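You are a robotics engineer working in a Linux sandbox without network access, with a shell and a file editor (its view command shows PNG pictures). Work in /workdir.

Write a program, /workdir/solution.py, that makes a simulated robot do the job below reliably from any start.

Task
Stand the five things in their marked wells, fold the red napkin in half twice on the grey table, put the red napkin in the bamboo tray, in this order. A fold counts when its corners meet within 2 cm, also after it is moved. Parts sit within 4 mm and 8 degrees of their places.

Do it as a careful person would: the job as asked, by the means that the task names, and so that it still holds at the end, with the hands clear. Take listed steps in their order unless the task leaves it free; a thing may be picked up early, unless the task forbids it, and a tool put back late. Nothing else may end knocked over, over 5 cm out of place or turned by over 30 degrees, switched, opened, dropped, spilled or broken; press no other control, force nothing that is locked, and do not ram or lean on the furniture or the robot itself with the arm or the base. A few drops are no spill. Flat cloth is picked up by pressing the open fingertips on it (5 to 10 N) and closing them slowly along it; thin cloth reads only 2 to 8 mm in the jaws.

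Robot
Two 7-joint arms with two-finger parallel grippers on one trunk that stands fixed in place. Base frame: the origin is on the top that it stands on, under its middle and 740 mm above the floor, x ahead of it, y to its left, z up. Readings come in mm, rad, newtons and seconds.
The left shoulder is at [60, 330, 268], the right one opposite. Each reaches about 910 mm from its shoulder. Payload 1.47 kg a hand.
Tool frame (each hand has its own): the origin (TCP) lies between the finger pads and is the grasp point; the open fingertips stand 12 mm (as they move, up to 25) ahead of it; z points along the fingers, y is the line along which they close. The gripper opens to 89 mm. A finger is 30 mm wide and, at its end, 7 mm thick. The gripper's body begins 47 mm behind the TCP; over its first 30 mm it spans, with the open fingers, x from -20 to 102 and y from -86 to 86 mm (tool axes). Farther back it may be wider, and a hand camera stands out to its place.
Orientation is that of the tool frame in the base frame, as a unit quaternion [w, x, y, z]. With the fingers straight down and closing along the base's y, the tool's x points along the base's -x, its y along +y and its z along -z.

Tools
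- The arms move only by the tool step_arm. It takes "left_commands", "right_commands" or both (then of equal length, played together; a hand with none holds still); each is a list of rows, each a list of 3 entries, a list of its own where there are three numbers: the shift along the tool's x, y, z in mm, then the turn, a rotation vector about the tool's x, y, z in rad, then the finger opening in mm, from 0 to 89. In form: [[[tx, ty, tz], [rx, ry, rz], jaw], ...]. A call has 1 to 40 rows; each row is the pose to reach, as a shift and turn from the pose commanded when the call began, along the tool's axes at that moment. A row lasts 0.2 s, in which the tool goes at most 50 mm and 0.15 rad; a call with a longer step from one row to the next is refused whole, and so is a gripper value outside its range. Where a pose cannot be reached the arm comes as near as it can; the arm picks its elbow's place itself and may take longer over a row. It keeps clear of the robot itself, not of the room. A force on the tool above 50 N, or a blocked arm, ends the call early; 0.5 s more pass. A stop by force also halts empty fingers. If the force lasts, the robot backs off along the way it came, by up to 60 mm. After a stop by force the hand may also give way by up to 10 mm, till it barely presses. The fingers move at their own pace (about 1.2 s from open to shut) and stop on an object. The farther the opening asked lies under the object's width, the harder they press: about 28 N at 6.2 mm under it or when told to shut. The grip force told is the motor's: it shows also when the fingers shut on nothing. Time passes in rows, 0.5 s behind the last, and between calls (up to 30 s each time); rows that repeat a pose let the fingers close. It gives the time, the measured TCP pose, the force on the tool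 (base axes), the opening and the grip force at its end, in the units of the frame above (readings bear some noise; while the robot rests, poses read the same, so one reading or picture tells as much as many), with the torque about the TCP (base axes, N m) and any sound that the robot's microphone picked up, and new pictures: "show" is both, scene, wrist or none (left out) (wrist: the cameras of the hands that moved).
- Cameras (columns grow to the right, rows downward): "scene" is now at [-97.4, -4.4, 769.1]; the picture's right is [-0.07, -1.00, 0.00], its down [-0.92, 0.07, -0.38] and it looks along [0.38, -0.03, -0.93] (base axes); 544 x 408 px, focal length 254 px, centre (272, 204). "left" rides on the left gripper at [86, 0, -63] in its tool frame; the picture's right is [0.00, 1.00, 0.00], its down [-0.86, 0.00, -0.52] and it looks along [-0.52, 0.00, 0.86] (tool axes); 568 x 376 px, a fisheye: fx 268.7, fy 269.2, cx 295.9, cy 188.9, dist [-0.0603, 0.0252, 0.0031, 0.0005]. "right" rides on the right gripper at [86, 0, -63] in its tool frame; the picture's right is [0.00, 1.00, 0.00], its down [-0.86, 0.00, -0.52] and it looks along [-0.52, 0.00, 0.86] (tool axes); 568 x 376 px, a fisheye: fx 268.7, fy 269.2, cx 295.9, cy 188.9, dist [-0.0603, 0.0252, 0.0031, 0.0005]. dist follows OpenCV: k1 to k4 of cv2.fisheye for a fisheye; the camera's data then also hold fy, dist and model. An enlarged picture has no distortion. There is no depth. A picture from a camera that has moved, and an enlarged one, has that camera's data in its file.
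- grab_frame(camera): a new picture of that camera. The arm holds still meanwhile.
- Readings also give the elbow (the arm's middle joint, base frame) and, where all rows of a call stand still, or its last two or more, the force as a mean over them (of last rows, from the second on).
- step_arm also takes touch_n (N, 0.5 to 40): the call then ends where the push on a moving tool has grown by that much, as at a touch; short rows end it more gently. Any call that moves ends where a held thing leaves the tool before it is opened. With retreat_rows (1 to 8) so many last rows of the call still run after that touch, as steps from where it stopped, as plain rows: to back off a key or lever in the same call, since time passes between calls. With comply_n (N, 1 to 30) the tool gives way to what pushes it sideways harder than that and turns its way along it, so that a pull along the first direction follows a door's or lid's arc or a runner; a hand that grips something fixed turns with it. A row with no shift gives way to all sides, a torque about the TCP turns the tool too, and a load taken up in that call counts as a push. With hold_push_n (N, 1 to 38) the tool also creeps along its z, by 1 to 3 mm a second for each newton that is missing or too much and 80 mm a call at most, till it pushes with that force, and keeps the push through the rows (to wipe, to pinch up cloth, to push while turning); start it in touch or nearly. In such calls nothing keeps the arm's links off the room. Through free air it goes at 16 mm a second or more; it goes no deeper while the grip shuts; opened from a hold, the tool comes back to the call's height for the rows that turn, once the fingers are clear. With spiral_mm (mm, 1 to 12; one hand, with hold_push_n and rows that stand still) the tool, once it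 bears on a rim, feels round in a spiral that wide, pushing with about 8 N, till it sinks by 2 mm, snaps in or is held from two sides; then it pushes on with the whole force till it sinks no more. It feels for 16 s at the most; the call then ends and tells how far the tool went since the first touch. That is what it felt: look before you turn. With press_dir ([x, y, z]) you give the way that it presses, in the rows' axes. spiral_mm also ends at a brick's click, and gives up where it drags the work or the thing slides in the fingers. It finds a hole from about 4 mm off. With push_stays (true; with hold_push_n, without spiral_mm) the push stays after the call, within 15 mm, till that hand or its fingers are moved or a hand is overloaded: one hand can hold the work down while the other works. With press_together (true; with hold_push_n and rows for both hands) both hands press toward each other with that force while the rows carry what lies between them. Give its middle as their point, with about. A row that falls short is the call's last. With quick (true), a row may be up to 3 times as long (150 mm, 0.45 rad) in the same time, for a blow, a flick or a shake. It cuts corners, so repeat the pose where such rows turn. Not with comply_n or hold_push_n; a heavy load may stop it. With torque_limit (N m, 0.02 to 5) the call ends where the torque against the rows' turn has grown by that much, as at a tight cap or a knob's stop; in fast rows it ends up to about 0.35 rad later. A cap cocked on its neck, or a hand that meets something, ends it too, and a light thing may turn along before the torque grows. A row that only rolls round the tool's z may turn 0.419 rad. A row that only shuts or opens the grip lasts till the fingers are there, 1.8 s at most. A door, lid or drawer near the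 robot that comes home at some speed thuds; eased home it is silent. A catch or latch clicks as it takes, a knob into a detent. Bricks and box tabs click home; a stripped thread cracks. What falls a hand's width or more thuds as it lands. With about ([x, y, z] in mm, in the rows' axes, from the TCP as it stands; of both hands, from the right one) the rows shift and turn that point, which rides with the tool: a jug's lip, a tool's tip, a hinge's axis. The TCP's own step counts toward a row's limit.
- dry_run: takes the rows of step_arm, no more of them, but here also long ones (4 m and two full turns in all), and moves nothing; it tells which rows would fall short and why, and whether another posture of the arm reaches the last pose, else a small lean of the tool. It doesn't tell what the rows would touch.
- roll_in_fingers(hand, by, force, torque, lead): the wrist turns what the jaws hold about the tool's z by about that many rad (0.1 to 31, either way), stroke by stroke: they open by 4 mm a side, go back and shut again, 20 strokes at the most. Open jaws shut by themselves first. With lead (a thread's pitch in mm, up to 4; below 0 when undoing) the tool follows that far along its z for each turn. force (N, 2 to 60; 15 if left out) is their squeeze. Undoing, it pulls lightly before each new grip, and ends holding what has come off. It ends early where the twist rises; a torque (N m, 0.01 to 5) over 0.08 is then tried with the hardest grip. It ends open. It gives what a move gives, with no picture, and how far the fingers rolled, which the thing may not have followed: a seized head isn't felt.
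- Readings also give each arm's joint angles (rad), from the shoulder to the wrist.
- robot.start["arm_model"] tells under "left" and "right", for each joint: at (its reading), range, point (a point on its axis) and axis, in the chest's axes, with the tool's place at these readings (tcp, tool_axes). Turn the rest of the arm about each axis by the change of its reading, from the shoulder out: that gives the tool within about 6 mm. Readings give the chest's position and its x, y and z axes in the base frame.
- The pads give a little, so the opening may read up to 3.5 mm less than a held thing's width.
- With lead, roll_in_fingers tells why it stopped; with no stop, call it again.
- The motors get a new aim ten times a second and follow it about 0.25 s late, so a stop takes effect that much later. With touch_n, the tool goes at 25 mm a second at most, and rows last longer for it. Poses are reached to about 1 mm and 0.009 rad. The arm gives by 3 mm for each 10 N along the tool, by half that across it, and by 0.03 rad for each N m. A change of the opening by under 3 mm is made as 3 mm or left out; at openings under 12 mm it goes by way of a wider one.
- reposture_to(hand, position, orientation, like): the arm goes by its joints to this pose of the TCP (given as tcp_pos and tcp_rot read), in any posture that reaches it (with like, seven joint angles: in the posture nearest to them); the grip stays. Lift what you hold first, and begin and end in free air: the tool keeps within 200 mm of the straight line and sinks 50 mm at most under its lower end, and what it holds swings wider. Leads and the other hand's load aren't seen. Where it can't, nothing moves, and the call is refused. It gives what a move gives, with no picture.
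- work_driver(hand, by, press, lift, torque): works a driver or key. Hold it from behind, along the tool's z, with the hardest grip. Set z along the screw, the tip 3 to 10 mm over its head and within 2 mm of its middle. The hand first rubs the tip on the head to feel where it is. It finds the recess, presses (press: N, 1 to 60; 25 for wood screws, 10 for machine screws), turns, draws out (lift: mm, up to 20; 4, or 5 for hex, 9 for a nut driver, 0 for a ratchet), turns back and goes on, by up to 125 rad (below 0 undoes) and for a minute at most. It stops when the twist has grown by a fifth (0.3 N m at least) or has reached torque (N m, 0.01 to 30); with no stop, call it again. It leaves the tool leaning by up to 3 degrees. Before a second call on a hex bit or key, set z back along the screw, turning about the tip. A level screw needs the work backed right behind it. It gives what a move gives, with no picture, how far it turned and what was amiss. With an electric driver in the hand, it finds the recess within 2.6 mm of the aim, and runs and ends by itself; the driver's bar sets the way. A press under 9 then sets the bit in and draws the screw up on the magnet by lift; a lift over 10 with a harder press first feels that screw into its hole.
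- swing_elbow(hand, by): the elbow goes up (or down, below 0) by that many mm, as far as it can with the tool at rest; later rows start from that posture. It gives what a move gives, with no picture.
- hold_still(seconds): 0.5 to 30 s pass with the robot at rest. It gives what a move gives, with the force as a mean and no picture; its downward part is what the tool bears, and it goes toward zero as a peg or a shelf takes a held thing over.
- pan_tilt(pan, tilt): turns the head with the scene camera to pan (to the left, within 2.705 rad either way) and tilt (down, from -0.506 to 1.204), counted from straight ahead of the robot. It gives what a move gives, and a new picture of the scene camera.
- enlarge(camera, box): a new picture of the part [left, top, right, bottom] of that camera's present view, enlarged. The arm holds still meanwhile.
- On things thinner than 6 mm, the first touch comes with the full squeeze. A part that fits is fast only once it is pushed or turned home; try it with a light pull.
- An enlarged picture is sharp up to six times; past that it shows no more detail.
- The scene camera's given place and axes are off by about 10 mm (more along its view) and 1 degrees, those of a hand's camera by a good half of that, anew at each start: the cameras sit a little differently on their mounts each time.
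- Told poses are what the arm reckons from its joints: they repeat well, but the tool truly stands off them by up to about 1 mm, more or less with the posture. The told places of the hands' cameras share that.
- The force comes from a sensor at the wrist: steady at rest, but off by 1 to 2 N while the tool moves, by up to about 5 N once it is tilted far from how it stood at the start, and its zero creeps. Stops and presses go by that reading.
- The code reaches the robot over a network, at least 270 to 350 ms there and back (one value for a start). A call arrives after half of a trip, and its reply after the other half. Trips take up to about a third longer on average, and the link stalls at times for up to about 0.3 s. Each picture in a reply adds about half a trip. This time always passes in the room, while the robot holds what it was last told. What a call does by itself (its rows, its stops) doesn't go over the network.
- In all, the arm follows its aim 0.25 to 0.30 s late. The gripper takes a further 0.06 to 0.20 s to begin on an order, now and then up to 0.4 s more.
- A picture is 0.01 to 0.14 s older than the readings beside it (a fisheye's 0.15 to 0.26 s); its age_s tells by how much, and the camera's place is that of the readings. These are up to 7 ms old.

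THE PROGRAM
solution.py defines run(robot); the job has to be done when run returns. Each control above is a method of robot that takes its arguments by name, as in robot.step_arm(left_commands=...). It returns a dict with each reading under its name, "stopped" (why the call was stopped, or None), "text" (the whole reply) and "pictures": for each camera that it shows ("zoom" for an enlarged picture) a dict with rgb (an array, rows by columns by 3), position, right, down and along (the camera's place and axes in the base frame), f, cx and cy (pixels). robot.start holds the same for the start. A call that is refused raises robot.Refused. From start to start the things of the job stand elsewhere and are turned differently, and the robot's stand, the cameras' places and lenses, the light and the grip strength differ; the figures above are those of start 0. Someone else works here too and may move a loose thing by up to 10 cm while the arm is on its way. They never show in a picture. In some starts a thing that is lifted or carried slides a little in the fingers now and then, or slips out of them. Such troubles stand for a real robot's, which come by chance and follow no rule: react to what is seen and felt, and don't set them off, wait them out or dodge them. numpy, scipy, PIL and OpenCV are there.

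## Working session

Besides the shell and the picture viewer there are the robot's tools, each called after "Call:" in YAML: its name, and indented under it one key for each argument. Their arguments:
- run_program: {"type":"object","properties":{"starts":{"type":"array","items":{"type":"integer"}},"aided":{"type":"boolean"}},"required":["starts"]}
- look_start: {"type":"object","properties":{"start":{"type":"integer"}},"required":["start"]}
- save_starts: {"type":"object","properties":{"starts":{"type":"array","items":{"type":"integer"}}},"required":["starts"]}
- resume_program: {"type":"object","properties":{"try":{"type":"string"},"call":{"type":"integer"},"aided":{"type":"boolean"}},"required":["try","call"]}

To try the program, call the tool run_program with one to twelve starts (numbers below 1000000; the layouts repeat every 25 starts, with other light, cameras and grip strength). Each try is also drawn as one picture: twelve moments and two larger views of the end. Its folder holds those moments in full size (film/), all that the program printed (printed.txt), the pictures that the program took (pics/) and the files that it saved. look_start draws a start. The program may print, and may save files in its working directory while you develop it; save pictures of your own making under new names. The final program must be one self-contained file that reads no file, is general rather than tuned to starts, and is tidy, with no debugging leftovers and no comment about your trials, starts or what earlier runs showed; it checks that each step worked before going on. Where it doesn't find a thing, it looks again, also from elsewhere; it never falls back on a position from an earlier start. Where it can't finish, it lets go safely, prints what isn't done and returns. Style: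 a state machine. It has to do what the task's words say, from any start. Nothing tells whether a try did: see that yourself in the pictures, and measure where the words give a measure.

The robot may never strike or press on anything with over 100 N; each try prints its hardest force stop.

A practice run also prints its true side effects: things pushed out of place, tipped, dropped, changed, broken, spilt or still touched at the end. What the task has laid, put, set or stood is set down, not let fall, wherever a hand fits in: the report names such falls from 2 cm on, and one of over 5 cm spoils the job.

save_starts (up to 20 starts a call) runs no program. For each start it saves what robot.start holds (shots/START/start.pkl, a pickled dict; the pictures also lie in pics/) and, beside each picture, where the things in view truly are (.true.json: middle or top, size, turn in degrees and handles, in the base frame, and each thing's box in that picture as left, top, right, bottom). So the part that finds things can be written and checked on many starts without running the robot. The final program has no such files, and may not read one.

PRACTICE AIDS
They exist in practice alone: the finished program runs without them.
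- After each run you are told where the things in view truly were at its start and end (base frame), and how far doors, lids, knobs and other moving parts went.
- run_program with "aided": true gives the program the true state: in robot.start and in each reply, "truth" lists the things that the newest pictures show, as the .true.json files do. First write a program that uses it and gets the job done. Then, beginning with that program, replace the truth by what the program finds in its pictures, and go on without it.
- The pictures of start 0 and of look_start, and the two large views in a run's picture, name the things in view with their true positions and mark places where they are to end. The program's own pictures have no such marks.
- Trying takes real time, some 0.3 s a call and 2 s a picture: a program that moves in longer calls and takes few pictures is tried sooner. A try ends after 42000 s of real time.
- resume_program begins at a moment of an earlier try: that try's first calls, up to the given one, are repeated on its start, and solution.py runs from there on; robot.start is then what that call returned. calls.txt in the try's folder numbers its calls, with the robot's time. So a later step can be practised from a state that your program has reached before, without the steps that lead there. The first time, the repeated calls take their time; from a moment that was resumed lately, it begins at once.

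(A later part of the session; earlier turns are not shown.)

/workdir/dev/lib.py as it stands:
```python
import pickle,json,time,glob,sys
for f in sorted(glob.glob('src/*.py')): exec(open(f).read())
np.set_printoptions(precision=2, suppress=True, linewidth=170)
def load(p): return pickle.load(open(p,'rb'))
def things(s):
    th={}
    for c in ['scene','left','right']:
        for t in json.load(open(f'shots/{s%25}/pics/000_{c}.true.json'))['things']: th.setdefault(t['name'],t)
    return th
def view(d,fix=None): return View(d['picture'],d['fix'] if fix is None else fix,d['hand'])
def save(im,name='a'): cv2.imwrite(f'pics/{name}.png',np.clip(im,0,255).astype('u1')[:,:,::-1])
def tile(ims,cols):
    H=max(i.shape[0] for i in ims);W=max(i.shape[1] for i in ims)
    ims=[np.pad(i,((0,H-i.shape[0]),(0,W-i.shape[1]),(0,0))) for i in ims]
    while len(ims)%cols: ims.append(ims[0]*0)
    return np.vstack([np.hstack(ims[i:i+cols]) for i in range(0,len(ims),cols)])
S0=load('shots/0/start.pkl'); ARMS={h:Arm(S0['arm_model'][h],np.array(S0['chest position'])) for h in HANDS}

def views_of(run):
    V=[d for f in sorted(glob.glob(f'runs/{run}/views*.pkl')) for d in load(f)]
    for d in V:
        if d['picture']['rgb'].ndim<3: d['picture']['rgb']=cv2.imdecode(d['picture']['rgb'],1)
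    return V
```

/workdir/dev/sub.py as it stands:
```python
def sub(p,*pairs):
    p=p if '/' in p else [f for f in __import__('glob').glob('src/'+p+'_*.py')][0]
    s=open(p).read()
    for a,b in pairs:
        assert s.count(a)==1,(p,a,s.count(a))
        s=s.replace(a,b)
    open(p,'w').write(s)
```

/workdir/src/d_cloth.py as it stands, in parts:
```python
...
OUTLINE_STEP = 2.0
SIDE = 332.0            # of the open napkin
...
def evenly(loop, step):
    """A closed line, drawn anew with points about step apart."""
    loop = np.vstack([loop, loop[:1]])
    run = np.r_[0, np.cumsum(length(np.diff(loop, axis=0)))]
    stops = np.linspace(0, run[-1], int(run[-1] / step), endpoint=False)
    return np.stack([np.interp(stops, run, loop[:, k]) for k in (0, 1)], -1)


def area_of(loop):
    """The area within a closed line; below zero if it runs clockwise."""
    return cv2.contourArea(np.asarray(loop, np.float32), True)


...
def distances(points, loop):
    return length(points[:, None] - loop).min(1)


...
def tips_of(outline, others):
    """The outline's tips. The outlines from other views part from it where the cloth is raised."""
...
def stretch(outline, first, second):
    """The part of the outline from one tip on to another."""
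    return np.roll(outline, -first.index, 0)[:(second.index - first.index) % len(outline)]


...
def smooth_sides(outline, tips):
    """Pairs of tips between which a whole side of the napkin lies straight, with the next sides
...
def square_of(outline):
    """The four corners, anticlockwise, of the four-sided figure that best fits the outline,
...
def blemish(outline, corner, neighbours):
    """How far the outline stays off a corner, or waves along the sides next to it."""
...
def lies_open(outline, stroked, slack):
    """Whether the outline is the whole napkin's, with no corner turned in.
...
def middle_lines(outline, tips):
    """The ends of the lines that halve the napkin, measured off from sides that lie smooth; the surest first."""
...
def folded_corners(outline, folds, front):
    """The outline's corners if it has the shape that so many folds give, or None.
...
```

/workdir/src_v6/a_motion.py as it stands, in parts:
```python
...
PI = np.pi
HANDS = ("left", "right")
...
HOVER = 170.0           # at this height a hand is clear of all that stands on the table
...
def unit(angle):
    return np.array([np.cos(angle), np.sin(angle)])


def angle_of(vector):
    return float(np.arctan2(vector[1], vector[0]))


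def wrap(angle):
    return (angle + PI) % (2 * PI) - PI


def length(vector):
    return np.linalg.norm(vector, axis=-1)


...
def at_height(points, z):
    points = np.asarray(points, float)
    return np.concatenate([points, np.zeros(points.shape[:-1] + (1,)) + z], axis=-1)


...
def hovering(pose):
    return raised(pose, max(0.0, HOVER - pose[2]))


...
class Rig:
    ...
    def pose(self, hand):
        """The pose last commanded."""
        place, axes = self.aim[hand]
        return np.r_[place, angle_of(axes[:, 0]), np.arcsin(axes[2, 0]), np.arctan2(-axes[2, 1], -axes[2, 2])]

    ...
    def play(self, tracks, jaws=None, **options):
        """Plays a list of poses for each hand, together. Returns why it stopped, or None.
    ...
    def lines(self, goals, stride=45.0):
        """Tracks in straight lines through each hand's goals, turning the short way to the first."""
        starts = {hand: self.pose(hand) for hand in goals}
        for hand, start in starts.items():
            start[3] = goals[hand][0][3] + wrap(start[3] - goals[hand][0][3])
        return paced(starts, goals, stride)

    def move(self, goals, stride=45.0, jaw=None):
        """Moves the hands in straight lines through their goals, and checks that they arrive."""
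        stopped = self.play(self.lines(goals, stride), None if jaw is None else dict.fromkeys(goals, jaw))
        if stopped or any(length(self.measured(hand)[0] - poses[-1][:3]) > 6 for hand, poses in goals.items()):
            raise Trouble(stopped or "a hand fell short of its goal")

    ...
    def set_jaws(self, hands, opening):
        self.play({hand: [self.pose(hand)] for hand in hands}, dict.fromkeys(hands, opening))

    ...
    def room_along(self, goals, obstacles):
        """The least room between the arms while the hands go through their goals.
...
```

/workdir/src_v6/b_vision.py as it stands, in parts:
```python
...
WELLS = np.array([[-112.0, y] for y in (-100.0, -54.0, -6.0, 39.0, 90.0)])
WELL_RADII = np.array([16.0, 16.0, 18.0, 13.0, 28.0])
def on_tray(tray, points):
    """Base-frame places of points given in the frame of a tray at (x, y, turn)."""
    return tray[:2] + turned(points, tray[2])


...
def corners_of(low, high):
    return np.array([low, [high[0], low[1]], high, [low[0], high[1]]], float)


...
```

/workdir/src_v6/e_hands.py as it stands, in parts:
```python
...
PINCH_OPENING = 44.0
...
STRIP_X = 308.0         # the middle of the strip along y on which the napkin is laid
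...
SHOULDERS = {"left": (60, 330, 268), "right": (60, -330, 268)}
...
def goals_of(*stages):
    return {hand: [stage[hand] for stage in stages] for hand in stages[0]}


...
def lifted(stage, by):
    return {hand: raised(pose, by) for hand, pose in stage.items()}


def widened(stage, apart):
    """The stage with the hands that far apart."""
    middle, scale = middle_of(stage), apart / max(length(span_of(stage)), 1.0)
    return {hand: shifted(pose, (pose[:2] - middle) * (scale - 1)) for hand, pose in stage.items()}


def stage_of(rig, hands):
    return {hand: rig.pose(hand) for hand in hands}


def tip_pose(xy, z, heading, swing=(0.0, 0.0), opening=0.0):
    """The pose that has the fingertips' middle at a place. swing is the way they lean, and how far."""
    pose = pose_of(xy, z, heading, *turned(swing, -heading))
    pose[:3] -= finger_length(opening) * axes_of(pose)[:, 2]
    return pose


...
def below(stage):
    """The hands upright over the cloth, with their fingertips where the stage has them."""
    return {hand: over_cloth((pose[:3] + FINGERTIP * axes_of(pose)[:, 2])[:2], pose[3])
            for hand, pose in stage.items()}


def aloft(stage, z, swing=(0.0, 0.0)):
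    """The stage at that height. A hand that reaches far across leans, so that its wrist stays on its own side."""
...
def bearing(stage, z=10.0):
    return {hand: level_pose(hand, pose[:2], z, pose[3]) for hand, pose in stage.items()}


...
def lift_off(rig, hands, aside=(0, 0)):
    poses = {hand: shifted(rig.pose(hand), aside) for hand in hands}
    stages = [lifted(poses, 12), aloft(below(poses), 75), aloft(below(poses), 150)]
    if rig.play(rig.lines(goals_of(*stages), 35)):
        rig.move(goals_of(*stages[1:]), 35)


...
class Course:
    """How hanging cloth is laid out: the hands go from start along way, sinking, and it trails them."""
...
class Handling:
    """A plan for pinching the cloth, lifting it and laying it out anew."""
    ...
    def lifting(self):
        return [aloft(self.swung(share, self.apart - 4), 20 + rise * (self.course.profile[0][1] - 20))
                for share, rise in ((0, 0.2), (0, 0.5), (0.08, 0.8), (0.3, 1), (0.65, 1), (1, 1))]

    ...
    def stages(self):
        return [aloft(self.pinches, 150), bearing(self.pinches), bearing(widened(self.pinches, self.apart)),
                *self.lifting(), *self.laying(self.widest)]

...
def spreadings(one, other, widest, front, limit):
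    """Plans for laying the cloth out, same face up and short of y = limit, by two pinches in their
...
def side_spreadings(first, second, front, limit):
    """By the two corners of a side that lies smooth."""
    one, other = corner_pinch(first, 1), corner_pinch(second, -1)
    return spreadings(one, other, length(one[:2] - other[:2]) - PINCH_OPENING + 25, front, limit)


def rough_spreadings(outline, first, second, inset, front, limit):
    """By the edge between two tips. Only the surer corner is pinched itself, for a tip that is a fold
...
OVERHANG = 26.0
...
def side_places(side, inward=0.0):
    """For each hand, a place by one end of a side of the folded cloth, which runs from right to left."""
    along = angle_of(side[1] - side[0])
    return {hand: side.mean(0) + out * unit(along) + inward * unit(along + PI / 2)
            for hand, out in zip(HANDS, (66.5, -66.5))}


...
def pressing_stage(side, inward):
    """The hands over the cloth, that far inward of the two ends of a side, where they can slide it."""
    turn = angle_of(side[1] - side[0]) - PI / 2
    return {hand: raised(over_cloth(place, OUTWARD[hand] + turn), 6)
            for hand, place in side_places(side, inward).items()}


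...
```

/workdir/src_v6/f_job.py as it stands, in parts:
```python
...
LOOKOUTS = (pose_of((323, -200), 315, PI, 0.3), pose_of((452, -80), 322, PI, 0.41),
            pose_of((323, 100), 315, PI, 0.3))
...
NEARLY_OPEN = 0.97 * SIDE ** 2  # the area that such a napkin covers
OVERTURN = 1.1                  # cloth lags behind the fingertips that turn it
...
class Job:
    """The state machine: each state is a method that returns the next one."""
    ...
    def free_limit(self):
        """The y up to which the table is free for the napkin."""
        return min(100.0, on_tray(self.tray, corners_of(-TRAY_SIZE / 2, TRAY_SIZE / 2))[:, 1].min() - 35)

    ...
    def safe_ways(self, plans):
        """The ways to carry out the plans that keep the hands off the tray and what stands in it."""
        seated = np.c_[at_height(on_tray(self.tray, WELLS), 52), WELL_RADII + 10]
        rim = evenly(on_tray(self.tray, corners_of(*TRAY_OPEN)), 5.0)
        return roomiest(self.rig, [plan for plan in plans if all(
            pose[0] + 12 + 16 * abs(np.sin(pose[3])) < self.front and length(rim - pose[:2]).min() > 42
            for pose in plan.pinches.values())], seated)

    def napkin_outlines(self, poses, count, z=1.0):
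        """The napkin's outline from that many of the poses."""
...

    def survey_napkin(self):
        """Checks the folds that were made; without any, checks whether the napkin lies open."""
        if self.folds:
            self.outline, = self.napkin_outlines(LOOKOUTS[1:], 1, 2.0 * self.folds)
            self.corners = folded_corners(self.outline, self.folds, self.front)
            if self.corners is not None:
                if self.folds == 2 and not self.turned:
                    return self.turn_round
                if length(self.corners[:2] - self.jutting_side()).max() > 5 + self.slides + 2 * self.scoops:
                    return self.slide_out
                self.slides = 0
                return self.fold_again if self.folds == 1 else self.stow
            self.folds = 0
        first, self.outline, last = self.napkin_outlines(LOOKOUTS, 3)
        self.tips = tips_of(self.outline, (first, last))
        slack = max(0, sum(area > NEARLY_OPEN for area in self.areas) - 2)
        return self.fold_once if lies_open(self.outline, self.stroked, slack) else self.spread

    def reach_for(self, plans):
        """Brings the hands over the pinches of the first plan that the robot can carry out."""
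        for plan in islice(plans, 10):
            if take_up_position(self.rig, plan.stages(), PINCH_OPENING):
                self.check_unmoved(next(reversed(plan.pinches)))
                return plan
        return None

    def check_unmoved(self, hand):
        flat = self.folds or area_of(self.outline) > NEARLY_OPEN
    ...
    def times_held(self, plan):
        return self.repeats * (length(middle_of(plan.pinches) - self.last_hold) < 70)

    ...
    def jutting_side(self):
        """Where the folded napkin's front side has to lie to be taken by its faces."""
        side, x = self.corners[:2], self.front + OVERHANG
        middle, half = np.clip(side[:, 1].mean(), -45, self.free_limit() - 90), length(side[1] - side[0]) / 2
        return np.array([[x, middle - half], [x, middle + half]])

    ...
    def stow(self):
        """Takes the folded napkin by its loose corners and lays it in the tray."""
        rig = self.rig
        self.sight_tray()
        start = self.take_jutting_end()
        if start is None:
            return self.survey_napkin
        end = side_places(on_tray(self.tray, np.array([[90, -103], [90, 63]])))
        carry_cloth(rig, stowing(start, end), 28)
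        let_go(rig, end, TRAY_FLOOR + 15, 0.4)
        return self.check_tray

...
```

```bash
cd /workdir && python3 - <<'E'
import sys; sys.path.insert(0,'dev')
from sub import sub
sub('a',
('''        """Brings an arm into a posture by its joints, through free air."""
''','''        """Brings an arm into a posture by its joints, through free air."""
        if self.pose(hand)[2] < HOVER / 2:
            self.move({hand: [hovering(self.pose(hand))]}, 25)
'''))
sub('d',
('''    Pairs of tips between which''' if 0 else '''    """Pairs of tips between which a whole side of the napkin lies straight, with the next sides
    running off square. Each comes with how far the outline strays from that."""''',
'''    """Pairs of tips between which a whole side of the napkin lies straight, with the next sides
    running off square. Each comes with a measure of the doubt that both are flat corners."""'''),
('''        if abs(length(run) - SIDE) < 16 and len(stretch(outline, first, second)) * OUTLINE_STEP < 1.2 * SIDE:''',
 '''        lack = SIDE - length(run)
        if abs(lack) < 16 and len(stretch(outline, first, second)) * OUTLINE_STEP < 1.2 * SIDE:'''),
('''            sides.append((stray + abs(length(run) - SIDE) / 2, first, second))
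    return [side for side in sides if side[0] < 24]
''','''            if stray + abs(lack) / 2 < 24:
                sides.append((stray + max(lack, -lack / 2) + 40 * (1 - min(first.trust, second.trust)), first, second))
    return sides
'''),
('''    A front side that droops over the table's edge is put where it would lie if it were level.
''','''    They are measured off from the far side, for the near one may droop over the table's edge.
'''),
("if stray > 12 + 6 * drooping.any() or","if stray > 10.5 + 7 * drooping.any() or"),
("corners[:2] += runs * (np.maximum(lacks, 0) / length(runs))[:, None]","corners[:2] += runs * (lacks / length(runs))[:, None]"),
)
sub('e',
('''    """The same for shut fingers; near to or far from its shoulder the hand leans to ease the reach."""
    wrist = np.r_[xy - 270 * np.sin(swing), z + 270 * np.cos(length(swing))] - SHOULDERS[hand]
    excess = max(0.0, length(wrist) - reach) + min(0.0, length(wrist[:2]) - min(222 + z / 2, 310))
    return tip_pose(xy, z, heading, swing + excess / 250 * unit(angle_of(wrist)))
''','''    """The same for shut fingers; near to a shoulder, or far from its own, the hand leans to ease the reach."""
    wrist = np.r_[xy - 270 * np.sin(swing), z + 270 * np.cos(length(swing))]
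    own, other = wrist - SHOULDERS[hand], (wrist - SHOULDERS[hand] * (1, -1, 1))[:2]
    excess = max(0.0, length(own) - reach) + min(0.0, length(own[:2]) - min(222 + z / 2, 310))
    ease = excess * unit(angle_of(own)) + min(0.0, length(other) - 165) * unit(angle_of(other))
    return tip_pose(xy, z, heading, swing + ease / 250)
'''),
('''SHOULDERS = {"left": (60, 330, 268), "right": (60, -330, 268)}''','''SHOULDERS = {"left": np.array([60, 330, 268]), "right": np.array([60, -330, 268])}'''),
('''    if rig.play(rig.lines(goals_of(*stages), 35)):
        rig.move(goals_of(*stages[1:]), 35)
''','''    try:
        rig.move(goals_of(*stages), 35)
    except Trouble:
        rig.move(goals_of(lifted(stage_of(rig, hands), 40), stages[-1]), 35)
'''),
('''def along_the_table(end, way, drop, heading, **others):
    """For cloth that hangs drop below the fingertips. Its lower edge is dragged, so as not to curl under."""
    profile = ((0, drop + 25), (20, drop), (70, drop - 28), (drop + 25, 34), (drop + 45, 15))
    return Course(end - (drop + 45) * unit(way), way, profile, heading, **others)
''','''def along_the_table(end, way, drop, drag, heading, **others):
    """For cloth that hangs drop below the fingertips. Its lower edge is dragged, so as not to curl under."""
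    profile = ((0, drop + 25), (10, drop + 12), (drag - 5, drop - 9), (drag + 30, drop - 29),
               (drag + drop - 20, 34), (drag + drop, 15))
    return Course(end - (drag + drop) * unit(way), way, profile, heading, **others)
'''),
('''    def stages(self):
        return [aloft(self.pinches, 150), bearing(self.pinches), bearing(widened(self.pinches, self.apart)),
                *self.lifting(), *self.laying(self.widest)]
''','''    def stages(self):
        laying = self.laying(self.widest)
        return [aloft(self.pinches, 150), bearing(self.pinches), bearing(widened(self.pinches, self.apart)),
                *self.lifting(), *laying, bearing(below(laying[-1]))]
'''),
("way, drop, PI / 2, drift=-0.5)","way, drop, 45, PI / 2, drift=-0.5)"),
("return spreadings(*pinches, min(run + 50, SIDE - 80), front, limit)[1:] if roomy else []","return spreadings(*pinches, min(run + 50, SIDE - 80), front, limit) if roomy else []"),
("PI / 2, SIDE + 40, PI / 2)","PI / 2, SIDE + 40, 45, PI / 2)"),
('''def halvings(ends, y):
    """Plans for lifting the cloth by the line between two places on its edges, so that it hangs
    doubled, and for laying it down with the fold at y."""''','''def halvings(ends, limit):
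    """Plans for lifting the cloth by the line between two places on its edges, so that it hangs
    doubled and taut, and for laying it down short of y = limit."""'''),
('''    apart = length(poses[0][:2] - poses[1][:2])
    course = along_the_table(np.array([STRIP_X, y + PINCH_OPENING / 2]), -PI / 2, (SIDE - PINCH_OPENING) / 2,
                             0.0, lean=0.5)
    return [Handling(dict(zip(HANDS, order)), course, apart, apart - 4) for order in (poses, poses[::-1])]
''','''    apart, drop, drag = length(poses[0][:2] - poses[1][:2]), (SIDE - PINCH_OPENING) / 2, 75
    course = along_the_table(np.array([STRIP_X, limit + 6 - drag - drop]), -PI / 2, drop, drag, 0.0, lean=0.5)
    return [Handling(dict(zip(HANDS, order)), course, apart, apart + 2) for order in (poses, poses[::-1])]
'''),
("STRIP_X = 308.0 ","STRIP_X = 318.0 "),
)
sub('f',
("OVERTURN = 1.1                  # cloth lags behind the fingertips that turn it\n","FRONT_RIGHT = -PI / 4           # where the folded napkin's loose corners are to lie, seen from its middle\n"),
("        self.turned = False             # whether the twice folded napkin has its loose corners in front\n",
 "        self.loose = 0.0                # the way from the twice folded napkin's middle to its loose corners\n"),
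('''                if self.folds == 2 and not self.turned:
                    return self.turn_round
                if length(self.corners[:2] - self.jutting_side()).max() > 5 + self.slides + 2 * self.scoops:
''','''                ways = [wrap(angle_of(corner - self.corners.mean(0)) - self.loose) for corner in self.corners]
                self.loose += min(ways, key=abs)
                if self.folds == 2 and abs(self.loose - FRONT_RIGHT) > 0.45:
                    return self.turn_round
                if length(self.corners[:2] - self.jutting_side()).max() > 5 + self.slides:
'''),
('''        plans = [(stray + 14 * (plan.course.way != PI) + 20 * self.times_held(plan), plan)
                 for stray, *pair in smooth_sides(outline, self.tips)
                 for plan in side_spreadings(*pair, *table) if self.times_held(plan) < 2]
''','''        plans = [(doubt + 18 * (not plan.strokes) + 25 * self.times_held(plan) * (self.stroked >= plan.strokes), plan)
                 for doubt, *pair in smooth_sides(outline, self.tips)
                 for plan in side_spreadings(*pair, *table) if self.times_held(plan) < 2]
'''),
('''                    plans = rough_spreadings(outline, *pair, inset, *table)
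                    yield from self.safe_ways(plan for plan in plans if self.times_held(plan) <= held)[:1]
''','''                    for plan in rough_spreadings(outline, *pair, inset, *table):
                        if self.times_held(plan) <= held and (self.areas[-1] > PARTLY_OPEN or not plan.strokes):
                            yield from self.safe_ways([plan])[:1]
'''),
("max(self.areas[-2:]) > 0.55 * SIDE ** 2:","max(self.areas[-2:]) > PARTLY_OPEN:"),
("NEARLY_OPEN = 0.97 * SIDE ** 2  # the area that such a napkin covers\n","PARTLY_OPEN = 0.55 * SIDE ** 2  # the area that such a napkin covers\nNEARLY_OPEN = 0.97 * SIDE ** 2\n"),
('''        self.stroked = plan.course.way == PI
''','''        self.stroked = plan.strokes
'''),
('''        rig, y = self.rig, self.free_limit() - 205
        plan = self.reach_for(way for ends in middle_lines(self.outline, self.tips)
                              for way in self.safe_ways(halvings(ends, y))[:2])
''','''        rig = self.rig
        plan = self.reach_for(way for ends in middle_lines(self.outline, self.tips)
                              for way in self.safe_ways(halvings(ends, self.free_limit()))[:2])
'''),
('''        rig.set_jaws(HANDS, 26)
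        lift_off(rig, HANDS, (0, -26))
        self.folds = 1
''','''        rig.set_jaws(HANDS, 26)
        self.folds, self.scoops = 1, 0
        lift_off(rig, HANDS, (0, -26))
'''),
('''        """Where the folded napkin's front side has to lie to be taken by its faces."""
        side, x = self.corners[:2], self.front + OVERHANG
''','''        """Where the folded napkin's front side has to lie to be taken by its faces; farther out after a miss."""
        side, x = self.corners[:2], self.front + OVERHANG + 4 * (self.folds - 1) + 5 * min(self.scoops, 2)
'''),
("inward = SIDE / self.folds - 50 if self.corners[:2, 0].mean() > self.front + OVERHANG else 50",
 "inward = SIDE / self.folds - 50 if (self.corners[:2] - self.jutting_side())[:, 0].mean() > 3 else 60"),
("        self.folds, self.turned = 2, False\n","        self.folds, self.loose = 2, FRONT_RIGHT + PI\n"),
('''        rig, middle = self.rig, self.corners.mean(0)
        turn = OVERTURN * (PI / 2 + angle_of(self.corners[1] - self.corners[0]))
''','''        rig, middle, lack = self.rig, self.corners.mean(0), self.loose - FRONT_RIGHT
        turn = 1.1 * lack + 0.25 * np.sign(lack)    # the cloth lags behind the fingertips
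'''),
('''        lift_off(rig, start)
        self.turned = True
''','''        self.loose = FRONT_RIGHT + 0.06 * lack
        lift_off(rig, start)
'''),
)
sub('e',('''    def swung(self, share, apart):''','''    @property
    def strokes(self):
        """Whether the cloth is drawn over the table's edge."""
        return self.course.way == PI

    def swung(self, share, apart):'''))
E
grep -n "turned\b" src/f_job.py; grep -h -A3 "STATE turn_round" runs/06[24]*/log.txt | grep -E "square" | cut -c1-120
```

```text
193:        return TRAY_FLOOR if turned(place - self.tray[:2], -self.tray[2])[0] > TRAY_OPEN[0, 0] else WELL_TOP
232:            near = np.all(np.abs(turned(plan.places - place, -heading)) < (22, 12), axis=-1)
235:            seen = seen - 0.7 * turned(seen - place, -heading)[0] * unit(heading)
533:        Where the jaws do not read the thickness of its layers, they let it go again and None is returned.
   square [[155, 13], [238, -137], [385, -55], [305, 88]] sides [168. 171. 168. 164.] stray 2.1 area 0.26 front 501.5
   square [[152, -11], [270, -134], [391, -16], [273, 104]] sides [166. 170. 169. 168.] stray 3.0 area 0.26 front 500.29
   square [[152, 22], [230, -128], [382, -47], [304, 99]] sides [170. 170. 172. 165.] stray 4.9 area 0.26 front 500.6
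   square [[153, 45], [198, -120], [368, -67], [319, 89]] sides [172. 170. 178. 164.] stray 6.8 area 0.26 front 500.4
   square [[162, 35], [182, -136], [352, -109], [331, 57]] sides [170. 172. 172. 167.] stray 8.8 area 0.26 front 500.1
   square [[158, 37], [218, -121], [377, -57], [314, 99]] sides [168. 169. 171. 169.] stray 5.3 area 0.26 front 500.7000
   square [[168, 46], [200, -119], [368, -85], [333, 78]] sides [168. 168. 171. 166.] stray 2.8 area 0.26 front 500.9
   square [[181, 64], [217, -103], [378, -69], [346, 92]] sides [168. 172. 165. 164.] stray 3.5 area 0.25 front 501.1
   square [[157, 28], [219, -128], [377, -65], [315, 89]] sides [169. 169. 170. 166.] stray 4.0 area 0.26 front 500.5
```

```bash
cd /workdir && python3 - <<'E'
import sys; sys.path.insert(0,'dev')
from sub import sub
sub('d',("if stray > 10.5 + 7 * drooping.any() or np.abs(widths).max() > 14 or np.any(np.abs(lacks) > 14 + 40 * drooping):\n        return None\n",
"if stray > 9 + 1.5 * folds + 7 * drooping.any() or np.abs(widths).max() > 14 \\\n            or np.any(np.abs(lacks) > 14 + 40 * drooping):\n        return None\n"))
s=open('src/f_job.py').read()
a=s.index("    def survey_napkin(self):"); b=s.index("    def reach_for(self")
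s=s[:a]+'''    def survey_napkin(self):
        """Checks whether the napkin lies open, unless it has been folded."""
        if self.folds:
            return self.survey_folds
        first, self.outline, last = self.napkin_outlines(LOOKOUTS, 3)
        self.tips = tips_of(self.outline, (first, last))
        slack = max(0, sum(area > NEARLY_OPEN for area in self.areas) - 2)
        return self.fold_once if lies_open(self.outline, self.stroked, slack) else self.spread

    def survey_folds(self):
        """Checks the folds that were made, and whether the napkin lies ready to be taken by its faces."""
        self.outline, = self.napkin_outlines(LOOKOUTS[1:], 1, 2.0 * self.folds)
        self.corners = folded_corners(self.outline, self.folds, self.front)
        if self.corners is None:
            self.folds = 0
            return self.survey_napkin
        if self.folds == 2:
            self.loose += min((wrap(angle_of(corner - self.corners.mean(0)) - self.loose)
                               for corner in self.corners), key=abs)
            if abs(self.loose - FRONT_RIGHT) > 0.45:
                return self.turn_round
        if length(self.corners[:2] - self.jutting_side()).max() > 5 + self.slides:
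            return self.slide_out
        self.slides = 0
        return self.fold_again if self.folds == 1 else self.stow

'''+s[b:]
open('src/f_job.py','w').write(s)
sub('f',('''        rig = self.rig
        self.slides += 1
        inward = SIDE / self.folds - 50 if (self.corners[:2] - self.jutting_side())[:, 0].mean() > 3 else 60
        start, end = pressing_stage(self.corners[:2], inward), pressing_stage(self.jutting_side(), inward)
''','''        rig, side, goal = self.rig, self.corners[:2], self.jutting_side()
        self.slides += 1
        inward = SIDE / self.folds - 50 if (side - goal)[:, 0].mean() > 0 else goal[0, 0] - self.front + 24
        start, end = pressing_stage(side, inward), pressing_stage(goal, inward)
'''),
('''        end = side_places(on_tray(self.tray, np.array([[90, -103], [90, 63]])))
''','''        x = 116 - (self.corners[:2, 0].mean() - self.front)
        end = side_places(on_tray(self.tray, np.array([[x, -103], [x, 63]])))
'''))
E
cat > dev/t70.py <<'E'
# offline: room for the halving and the other courses on an ideal napkin
exec(open('dev/lib.py').read())
class Fake:
    start=S0; Refused=RuntimeError
for ty in (320,270,220):
    job=Job(Fake()); job.front=500.6; job.tray=np.array([300.5,ty,0.]); lim=job.free_limit()
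    o=evenly(corners_of(np.array([163.,lim-332]),np.array([495.,lim])),2.0); o=o if area_of(o)>0 else o[::-1]
    tips=tips_of(o,(o,o)); seated=np.c_[at_height(on_tray(job.tray,WELLS),52),WELL_RADII+10]
    print('tray',ty,'limit',lim)
    for ends in middle_lines(o,tips)[:4]:
        W=job.safe_ways(halvings(ends,lim)); print('  half',ends.round().tolist(),len(W),[round(job.rig.room_along(goals_of(*w.stages()),seated)) for w in W[:3]])
        if W: print('     end',{h:p.round(2).tolist() for h,p in W[0].laying(W[0].widest)[-1].items()})
    for doubt,f,s in smooth_sides(o,tips):
        print('  side',((f.place+s.place)/2).round(),[(round(p.course.way,1),[round(job.rig.room_along(goals_of(*w.stages()),seated)) for w in job.safe_ways([p])[:2]]) for p in side_spreadings(f,s,job.front,lim)])
E
time python3 dev/t70.py
```

```text
tray 320 limit 100.0
  half [[163.0, -66.0], [495.0, -66.0]] 5 [84, 76, 75]
     end {'left': [168.76, -122.84, 36.27, 3.14, 0.08, -0.43], 'right': [469.0, -124.27, 35.62, 3.14, 0.0, -0.5]}
  half [[329.0, -232.0], [329.0, 100.0]] 2 [75, 60]
     end {'left': [168.76, -122.84, 36.27, 6.28, -0.08, 0.43], 'right': [469.0, -124.27, 35.62, 6.28, -0.0, 0.5]}
  half [[495.0, -66.0], [163.0, -66.0]] 5 [84, 76, 75]
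     end {'left': [168.76, -122.84, 36.27, 3.14, 0.08, -0.43], 'right': [469.0, -124.27, 35.62, 3.14, 0.0, -0.5]}
  half [[329.0, 100.0], [329.0, -232.0]] 2 [75, 60]
     end {'left': [168.76, -122.84, 36.27, 0.0, -0.08, 0.43], 'right': [469.0, -124.27, 35.62, 0.0, -0.0, 0.5]}
  side [ 329. -232.] [(3.1, [45, 45]), (-1.6, [23, 23]), (1.6, [16])]
  side [495. -66.] [(3.1, []), (-1.6, []), (1.6, [37, 37])]
  side [329. 100.] [(3.1, [47, 47]), (-1.6, []), (1.6, [36, 36])]
  side [163. -66.] [(3.1, [57, 57]), (-1.6, [48, 43]), (1.6, [])]
tray 270 limit 100.0
  half [[163.0, -66.0], [495.0, -66.0]] 5 [84, 76, 75]
     end {'left': [168.76, -122.84, 36.27, 3.14, 0.08, -0.43], 'right': [469.0, -124.27, 35.62, 3.14, 0.0, -0.5]}
  half [[329.0, -232.0], [329.0, 100.0]] 2 [75, 60]
     end {'left': [168.76, -122.84, 36.27, 6.28, -0.08, 0.43], 'right': [469.0, -124.27, 35.62, 6.28, -0.0, 0.5]}
  half [[495.0, -66.0], [163.0, -66.0]] 5 [84, 76, 75]
     end {'left': [168.76, -122.84, 36.27, 3.14, 0.08, -0.43], 'right': [469.0, -124.27, 35.62, 3.14, 0.0, -0.5]}
  half [[329.0, 100.0], [329.0, -232.0]] 2 [75, 60]
     end {'left': [168.76, -122.84, 36.27, 0.0, -0.08, 0.43], 'right': [469.0, -124.27, 35.62, 0.0, -0.0, 0.5]}
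  side [ 329. -232.] [(3.1, [45, 45]), (-1.6, [23, 23]), (1.6, [])]
  side [495. -66.] [(3.1, []), (-1.6, []), (1.6, [37])]
  side [329. 100.] [(3.1, [47]), (-1.6, []), (1.6, [36, 36])]
  side [163. -66.] [(3.1, [57, 57]), (-1.6, [48, 43]), (1.6, [])]
tray 220 limit 56.0
  half [[163.0, -110.0], [495.0, -110.0]] 5 [76, 73, 72]
     end {'left': [169.73, -164.1, 37.23, 0.0, -0.12, 0.31], 'right': [469.0, -168.27, 35.62, 3.14, 0.0, -0.5]}
  half [[329.0, -276.0], [329.0, 56.0]] 2 [73, 69]
     end {'left': [169.73, -164.1, 37.23, 6.28, -0.12, 0.31], 'right': [469.0, -168.27, 35.62, 6.28, -0.0, 0.5]}
  half [[495.0, -110.0], [163.0, -110.0]] 5 [76, 73, 72]
     end {'left': [169.73, -164.1, 37.23, 6.28, -0.12, 0.31], 'right': [469.0, -168.27, 35.62, 3.14, 0.0, -0.5]}
  half [[329.0, 56.0], [329.0, -276.0]] 2 [73, 69]
     end {'left': [169.73, -164.1, 37.23, 0.0, -0.12, 0.31], 'right': [469.0, -168.27, 35.62, 0.0, -0.0, 0.5]}
  side [ 329. -276.] [(3.1, [40, 40]), (-1.6, [24, 24]), (1.6, [])]
  side [ 495. -110.] [(3.1, []), (-1.6, []), (1.6, [41])]
  side [329.  56.] [(3.1, [58]), (-1.6, []), (1.6, [45, 45])]
  side [ 163. -110.] [(3.1, [63, 63]), (-1.6, [24, 24]), (1.6, [])]
real	0m11.299s
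user	0m11.424s
sys	0m0.036s
```

```bash
cd /workdir && cat > dev/t71.py <<'E'
exec(open('dev/lib.py').read())
D=[d for f in sys.argv[1:] for d in load(f'pics/surv{f}.pkl')]
R=[]
for d in D:
    a,o,b=d['outlines']
    if area_of(o)/SIDE**2<0.96 or d['true'] is None: continue
    c=d['true']; q,stray=square_of(o); sides=length(q-np.roll(q,1,0))
    if np.abs(sides-SIDE).max()>13 or stray>19: continue
    pin=[l for l in open(f"runs/{d['run']}/log.txt") if l.startswith('   pinch ')]
    st=bool(d['k'] and d['k']<=len(pin) and 'edge' in pin[d['k']-1]); tips=tips_of(o,(a,b)); op=lies_open(o,st,0)
    for i in range(4):
        if st and q[i,0]>q[:,0].mean(): continue
        t=min(tips,key=lambda t:length(t.place-q[i])); near=np.roll(o,15-t.index,0)[:31]
        par=[distances(near,x) for x in (a,b)]
        cc=c[length(c[:,:2]-q[i]).argmin()]
        R.append((length(cc-np.r_[q[i],1]),f"{d['run'][:3]} {d['run'].split('start')[1]:2} {d['k']} z {cc[2]:.0f} blem {blemish(o,q[i],q[[i-1,i-3]]):.1f} trust {t.trust:.2f} par {par[0].mean():.1f} {par[1].mean():.1f} max {par[0].max():.1f} {par[1].max():.1f} short {SIDE-sides[i]:.0f} {SIDE-sides[i-3]:.0f} {'OPEN' if op else ''}"))
for r in sorted(R)[::-1][:60]: print(round(r[0]),r[1])
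E
python3 dev/t71.py 057 058 060 062 064
```

```text
36 062 47 6 z 1 blem 13.3 trust 0.17 par 4.4 5.4 max 6.2 9.0 short 10 -5 
29 062 48 7 z 1 blem 12.1 trust 0.22 par 3.3 2.7 max 4.3 5.0 short -2 1 
28 064 70 2 z 1 blem 7.5 trust 0.48 par 1.9 2.3 max 3.6 4.0 short 12 11 
28 064 61 8 z 18 blem 12.3 trust 0.13 par 3.9 9.1 max 7.4 11.0 short 8 -3 
28 058 17 4 z 1 blem 9.3 trust 0.23 par 4.5 4.1 max 6.0 6.0 short -4 6 
28 064 61 10 z 1 blem 15.0 trust 0.22 par 3.6 3.2 max 6.5 6.3 short -1 1 
24 062 49 4 z 3 blem 16.9 trust 0.13 par 2.8 2.2 max 4.0 4.1 short -2 -2 
23 058 23 4 z 16 blem 11.0 trust 0.07 par 4.9 6.5 max 8.8 10.0 short 10 -2 
22 064 69 3 z 1 blem 7.9 trust 0.27 par 1.7 5.1 max 4.0 8.7 short 7 0 OPEN
22 062 48 5 z 1 blem 13.9 trust 0.24 par 0.9 2.4 max 2.0 3.1 short -1 -1 
21 064 61 9 z 1 blem 12.2 trust 0.21 par 1.7 1.9 max 3.0 3.2 short -6 -0 
20 062 49 3 z 1 blem 15.8 trust 0.22 par 1.0 3.3 max 2.7 4.7 short 1 -3 
19 064 61 11 z 1 blem 12.3 trust 0.23 par 1.7 2.4 max 3.1 4.8 short 1 -4 
19 060 45 4 z 8 blem 10.2 trust 0.27 par 1.1 3.4 max 1.7 4.7 short -4 7 
16 060 41 5 z 2 blem 9.4 trust 0.15 par 4.8 7.4 max 9.4 12.5 short 9 -4 
15 058 17 5 z 9 blem 6.6 trust 0.39 par 2.6 2.6 max 4.3 5.0 short -1 -5 OPEN
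15 064 65 7 z 3 blem 6.0 trust 0.47 par 2.3 3.5 max 4.0 5.0 short 1 -3 OPEN
14 060 45 5 z 10 blem 6.8 trust 0.30 par 3.1 3.7 max 5.0 5.2 short -1 7 OPEN
14 060 45 4 z 1 blem 9.1 trust 0.27 par 3.4 2.7 max 6.1 6.1 short 7 -3 
14 064 65 4 z 2 blem 6.6 trust 0.34 par 2.9 3.5 max 4.6 5.1 short -5 -4 OPEN
13 062 51 3 z 1 blem 7.0 trust 0.45 par 2.2 3.6 max 4.0 6.9 short -7 -0 OPEN
12 060 42 6 z 1 blem 5.5 trust 0.38 par 2.8 3.1 max 4.2 5.0 short -2 -3 OPEN
12 062 48 8 z 1 blem 6.2 trust 0.34 par 3.1 3.1 max 4.0 4.0 short -3 -4 OPEN
12 064 70 3 z 1 blem 5.8 trust 0.68 par 1.4 2.7 max 3.0 5.0 short -3 1 OPEN
12 058 9  5 z 1 blem 5.3 trust 0.53 par 1.8 3.8 max 3.0 5.0 short -3 -3 OPEN
12 062 48 5 z 1 blem 6.4 trust 0.27 par 3.1 4.0 max 4.1 5.2 short -1 -9 
12 060 37 3 z 1 blem 7.1 trust 0.57 par 1.5 1.9 max 3.0 3.1 short 0 -5 OPEN
11 064 59 5 z 1 blem 5.3 trust 0.46 par 2.2 2.7 max 4.0 4.0 short -0 -3 OPEN
11 064 61 11 z 2 blem 6.0 trust 0.47 par 2.0 2.9 max 4.0 4.1 short -4 -0 
11 058 17 4 z 9 blem 5.1 trust 0.50 par 1.9 3.0 max 3.6 5.3 short -1 -4 
11 062 49 7 z 2 blem 8.9 trust 0.40 par 2.2 2.5 max 3.8 4.0 short -2 6 
11 062 58 7 z 1 blem 6.1 trust 0.60 par 1.6 1.7 max 2.6 3.0 short -1 0 OPEN
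11 060 41 6 z 1 blem 4.3 trust 0.36 par 2.7 3.4 max 4.9 6.0 short -3 -5 OPEN
10 060 41 5 z 1 blem 3.1 trust 0.55 par 1.7 3.1 max 3.2 6.0 short -7 9 
10 064 67 2 z 1 blem 7.4 trust 0.51 par 1.8 2.4 max 3.0 5.1 short 1 8 OPEN
10 062 47 6 z 4 blem 7.0 trust 0.53 par 2.1 7.6 max 4.0 8.0 short -5 -5 
10 058 23 3 z 2 blem 4.4 trust 0.46 par 2.0 3.5 max 4.0 5.5 short -4 -5 
10 064 63 3 z 1 blem 4.9 trust 0.55 par 1.8 3.3 max 3.6 6.1 short 4 -2 OPEN
10 060 39 7 z 2 blem 4.6 trust 0.46 par 2.2 2.6 max 4.0 5.0 short -3 -5 OPEN
10 064 62 3 z 1 blem 5.0 trust 0.40 par 2.5 2.9 max 4.1 6.0 short -2 -5 OPEN
10 060 39 6 z 1 blem 4.8 trust 0.42 par 2.4 2.9 max 4.3 5.0 short -1 -4 OPEN
10 062 53 7 z 1 blem 5.5 trust 0.44 par 2.5 2.8 max 3.4 4.1 short -2 -2 OPEN
9 060 38 3 z 7 blem 7.2 trust 0.55 par 1.9 2.2 max 3.0 4.5 short 2 -1 OPEN
9 064 63 3 z 1 blem 4.6 trust 0.55 par 1.6 2.8 max 3.1 5.0 short -2 -4 OPEN
9 062 49 2 z 1 blem 6.9 trust 0.48 par 1.9 2.4 max 3.6 4.0 short 1 4 OPEN
9 060 42 6 z 8 blem 6.4 trust 0.46 par 2.0 3.8 max 3.4 6.6 short 5 -2 OPEN
9 060 37 3 z 1 blem 3.3 trust 0.74 par 1.1 1.8 max 2.0 4.0 short 8 0 OPEN
9 058 13 5 z 1 blem 5.1 trust 0.53 par 1.9 2.6 max 2.6 4.5 short -3 -4 OPEN
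9 062 54 4 z 1 blem 5.5 trust 0.30 par 2.2 3.7 max 3.9 7.0 short 6 -5 OPEN
9 062 47 8 z 2 blem 2.6 trust 0.49 par 2.2 3.9 max 3.3 5.0 short -2 -5 OPEN
9 058 19 5 z 1 blem 5.0 trust 0.32 par 3.0 3.4 max 4.0 7.0 short -4 -7 OPEN
9 064 59 8 z 2 blem 4.0 trust 0.48 par 2.0 2.6 max 3.0 5.0 short -5 -0 OPEN
9 060 36 5 z 3 blem 3.2 trust 0.59 par 1.6 2.2 max 3.0 4.1 short 2 -3 OPEN
9 062 52 3 z 1 blem 7.6 trust 0.45 par 1.9 2.7 max 3.1 6.1 short -0 -2 OPEN
8 064 61 10 z 2 blem 2.9 trust 0.70 par 1.3 2.8 max 2.1 5.0 short -5 -1 
8 064 62 3 z 2 blem 3.6 trust 0.60 par 1.6 3.0 max 3.3 6.1 short -2 -2 OPEN
8 064 64 3 z 2 blem 4.6 trust 0.46 par 2.8 2.4 max 4.0 5.0 short -1 -0 OPEN
8 058 16 5 z 1 blem 3.1 trust 0.39 par 2.6 2.9 max 4.0 4.1 short -2 2 OPEN
8 060 36 5 z 1 blem 4.9 trust 0.69 par 1.5 1.0 max 2.2 2.0 short 0 2 OPEN
8 064 61 8 z 1 blem 3.7 trust 0.49 par 2.1 2.8 max 4.1 4.1 short 1 8 
```

```bash
cd /workdir && ls && wc -l src/* && cat build.py && cat dev/lim.py
```

```text
build.py
dev
pics
runs
shots
solution.py
src
src_v1
src_v2
src_v3
src_v4
src_v5
src_v6
start0
tab.py
   421 src/a_motion.py
   228 src/b_vision.py
   214 src/c_things.py
   222 src/d_cloth.py
   392 src/e_hands.py
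   614 src/f_job.py
  2091 total
"""build.py [dev tail files...]: concatenates src/*.py (and dev tails) into solution.py"""
import sys,glob
text=''.join(open(f).read() for f in sorted(glob.glob('src/*.py')))
for f in sys.argv[1:]: text+='\n\n'+open(f).read()
open('solution.py','w').write(text); compile(text,'solution.py','exec'); print(len(text.split('\n')),'lines')
MOST_TROUBLES=7; MOST_SPREADS=11
CAP=140*60
_lg=Logged.__getattr__
def _capped(s,name):
    if time.time()-s.t0>CAP: raise RuntimeError('WALL CAP')
    return _lg(s,name)
Logged.__getattr__=_capped
```

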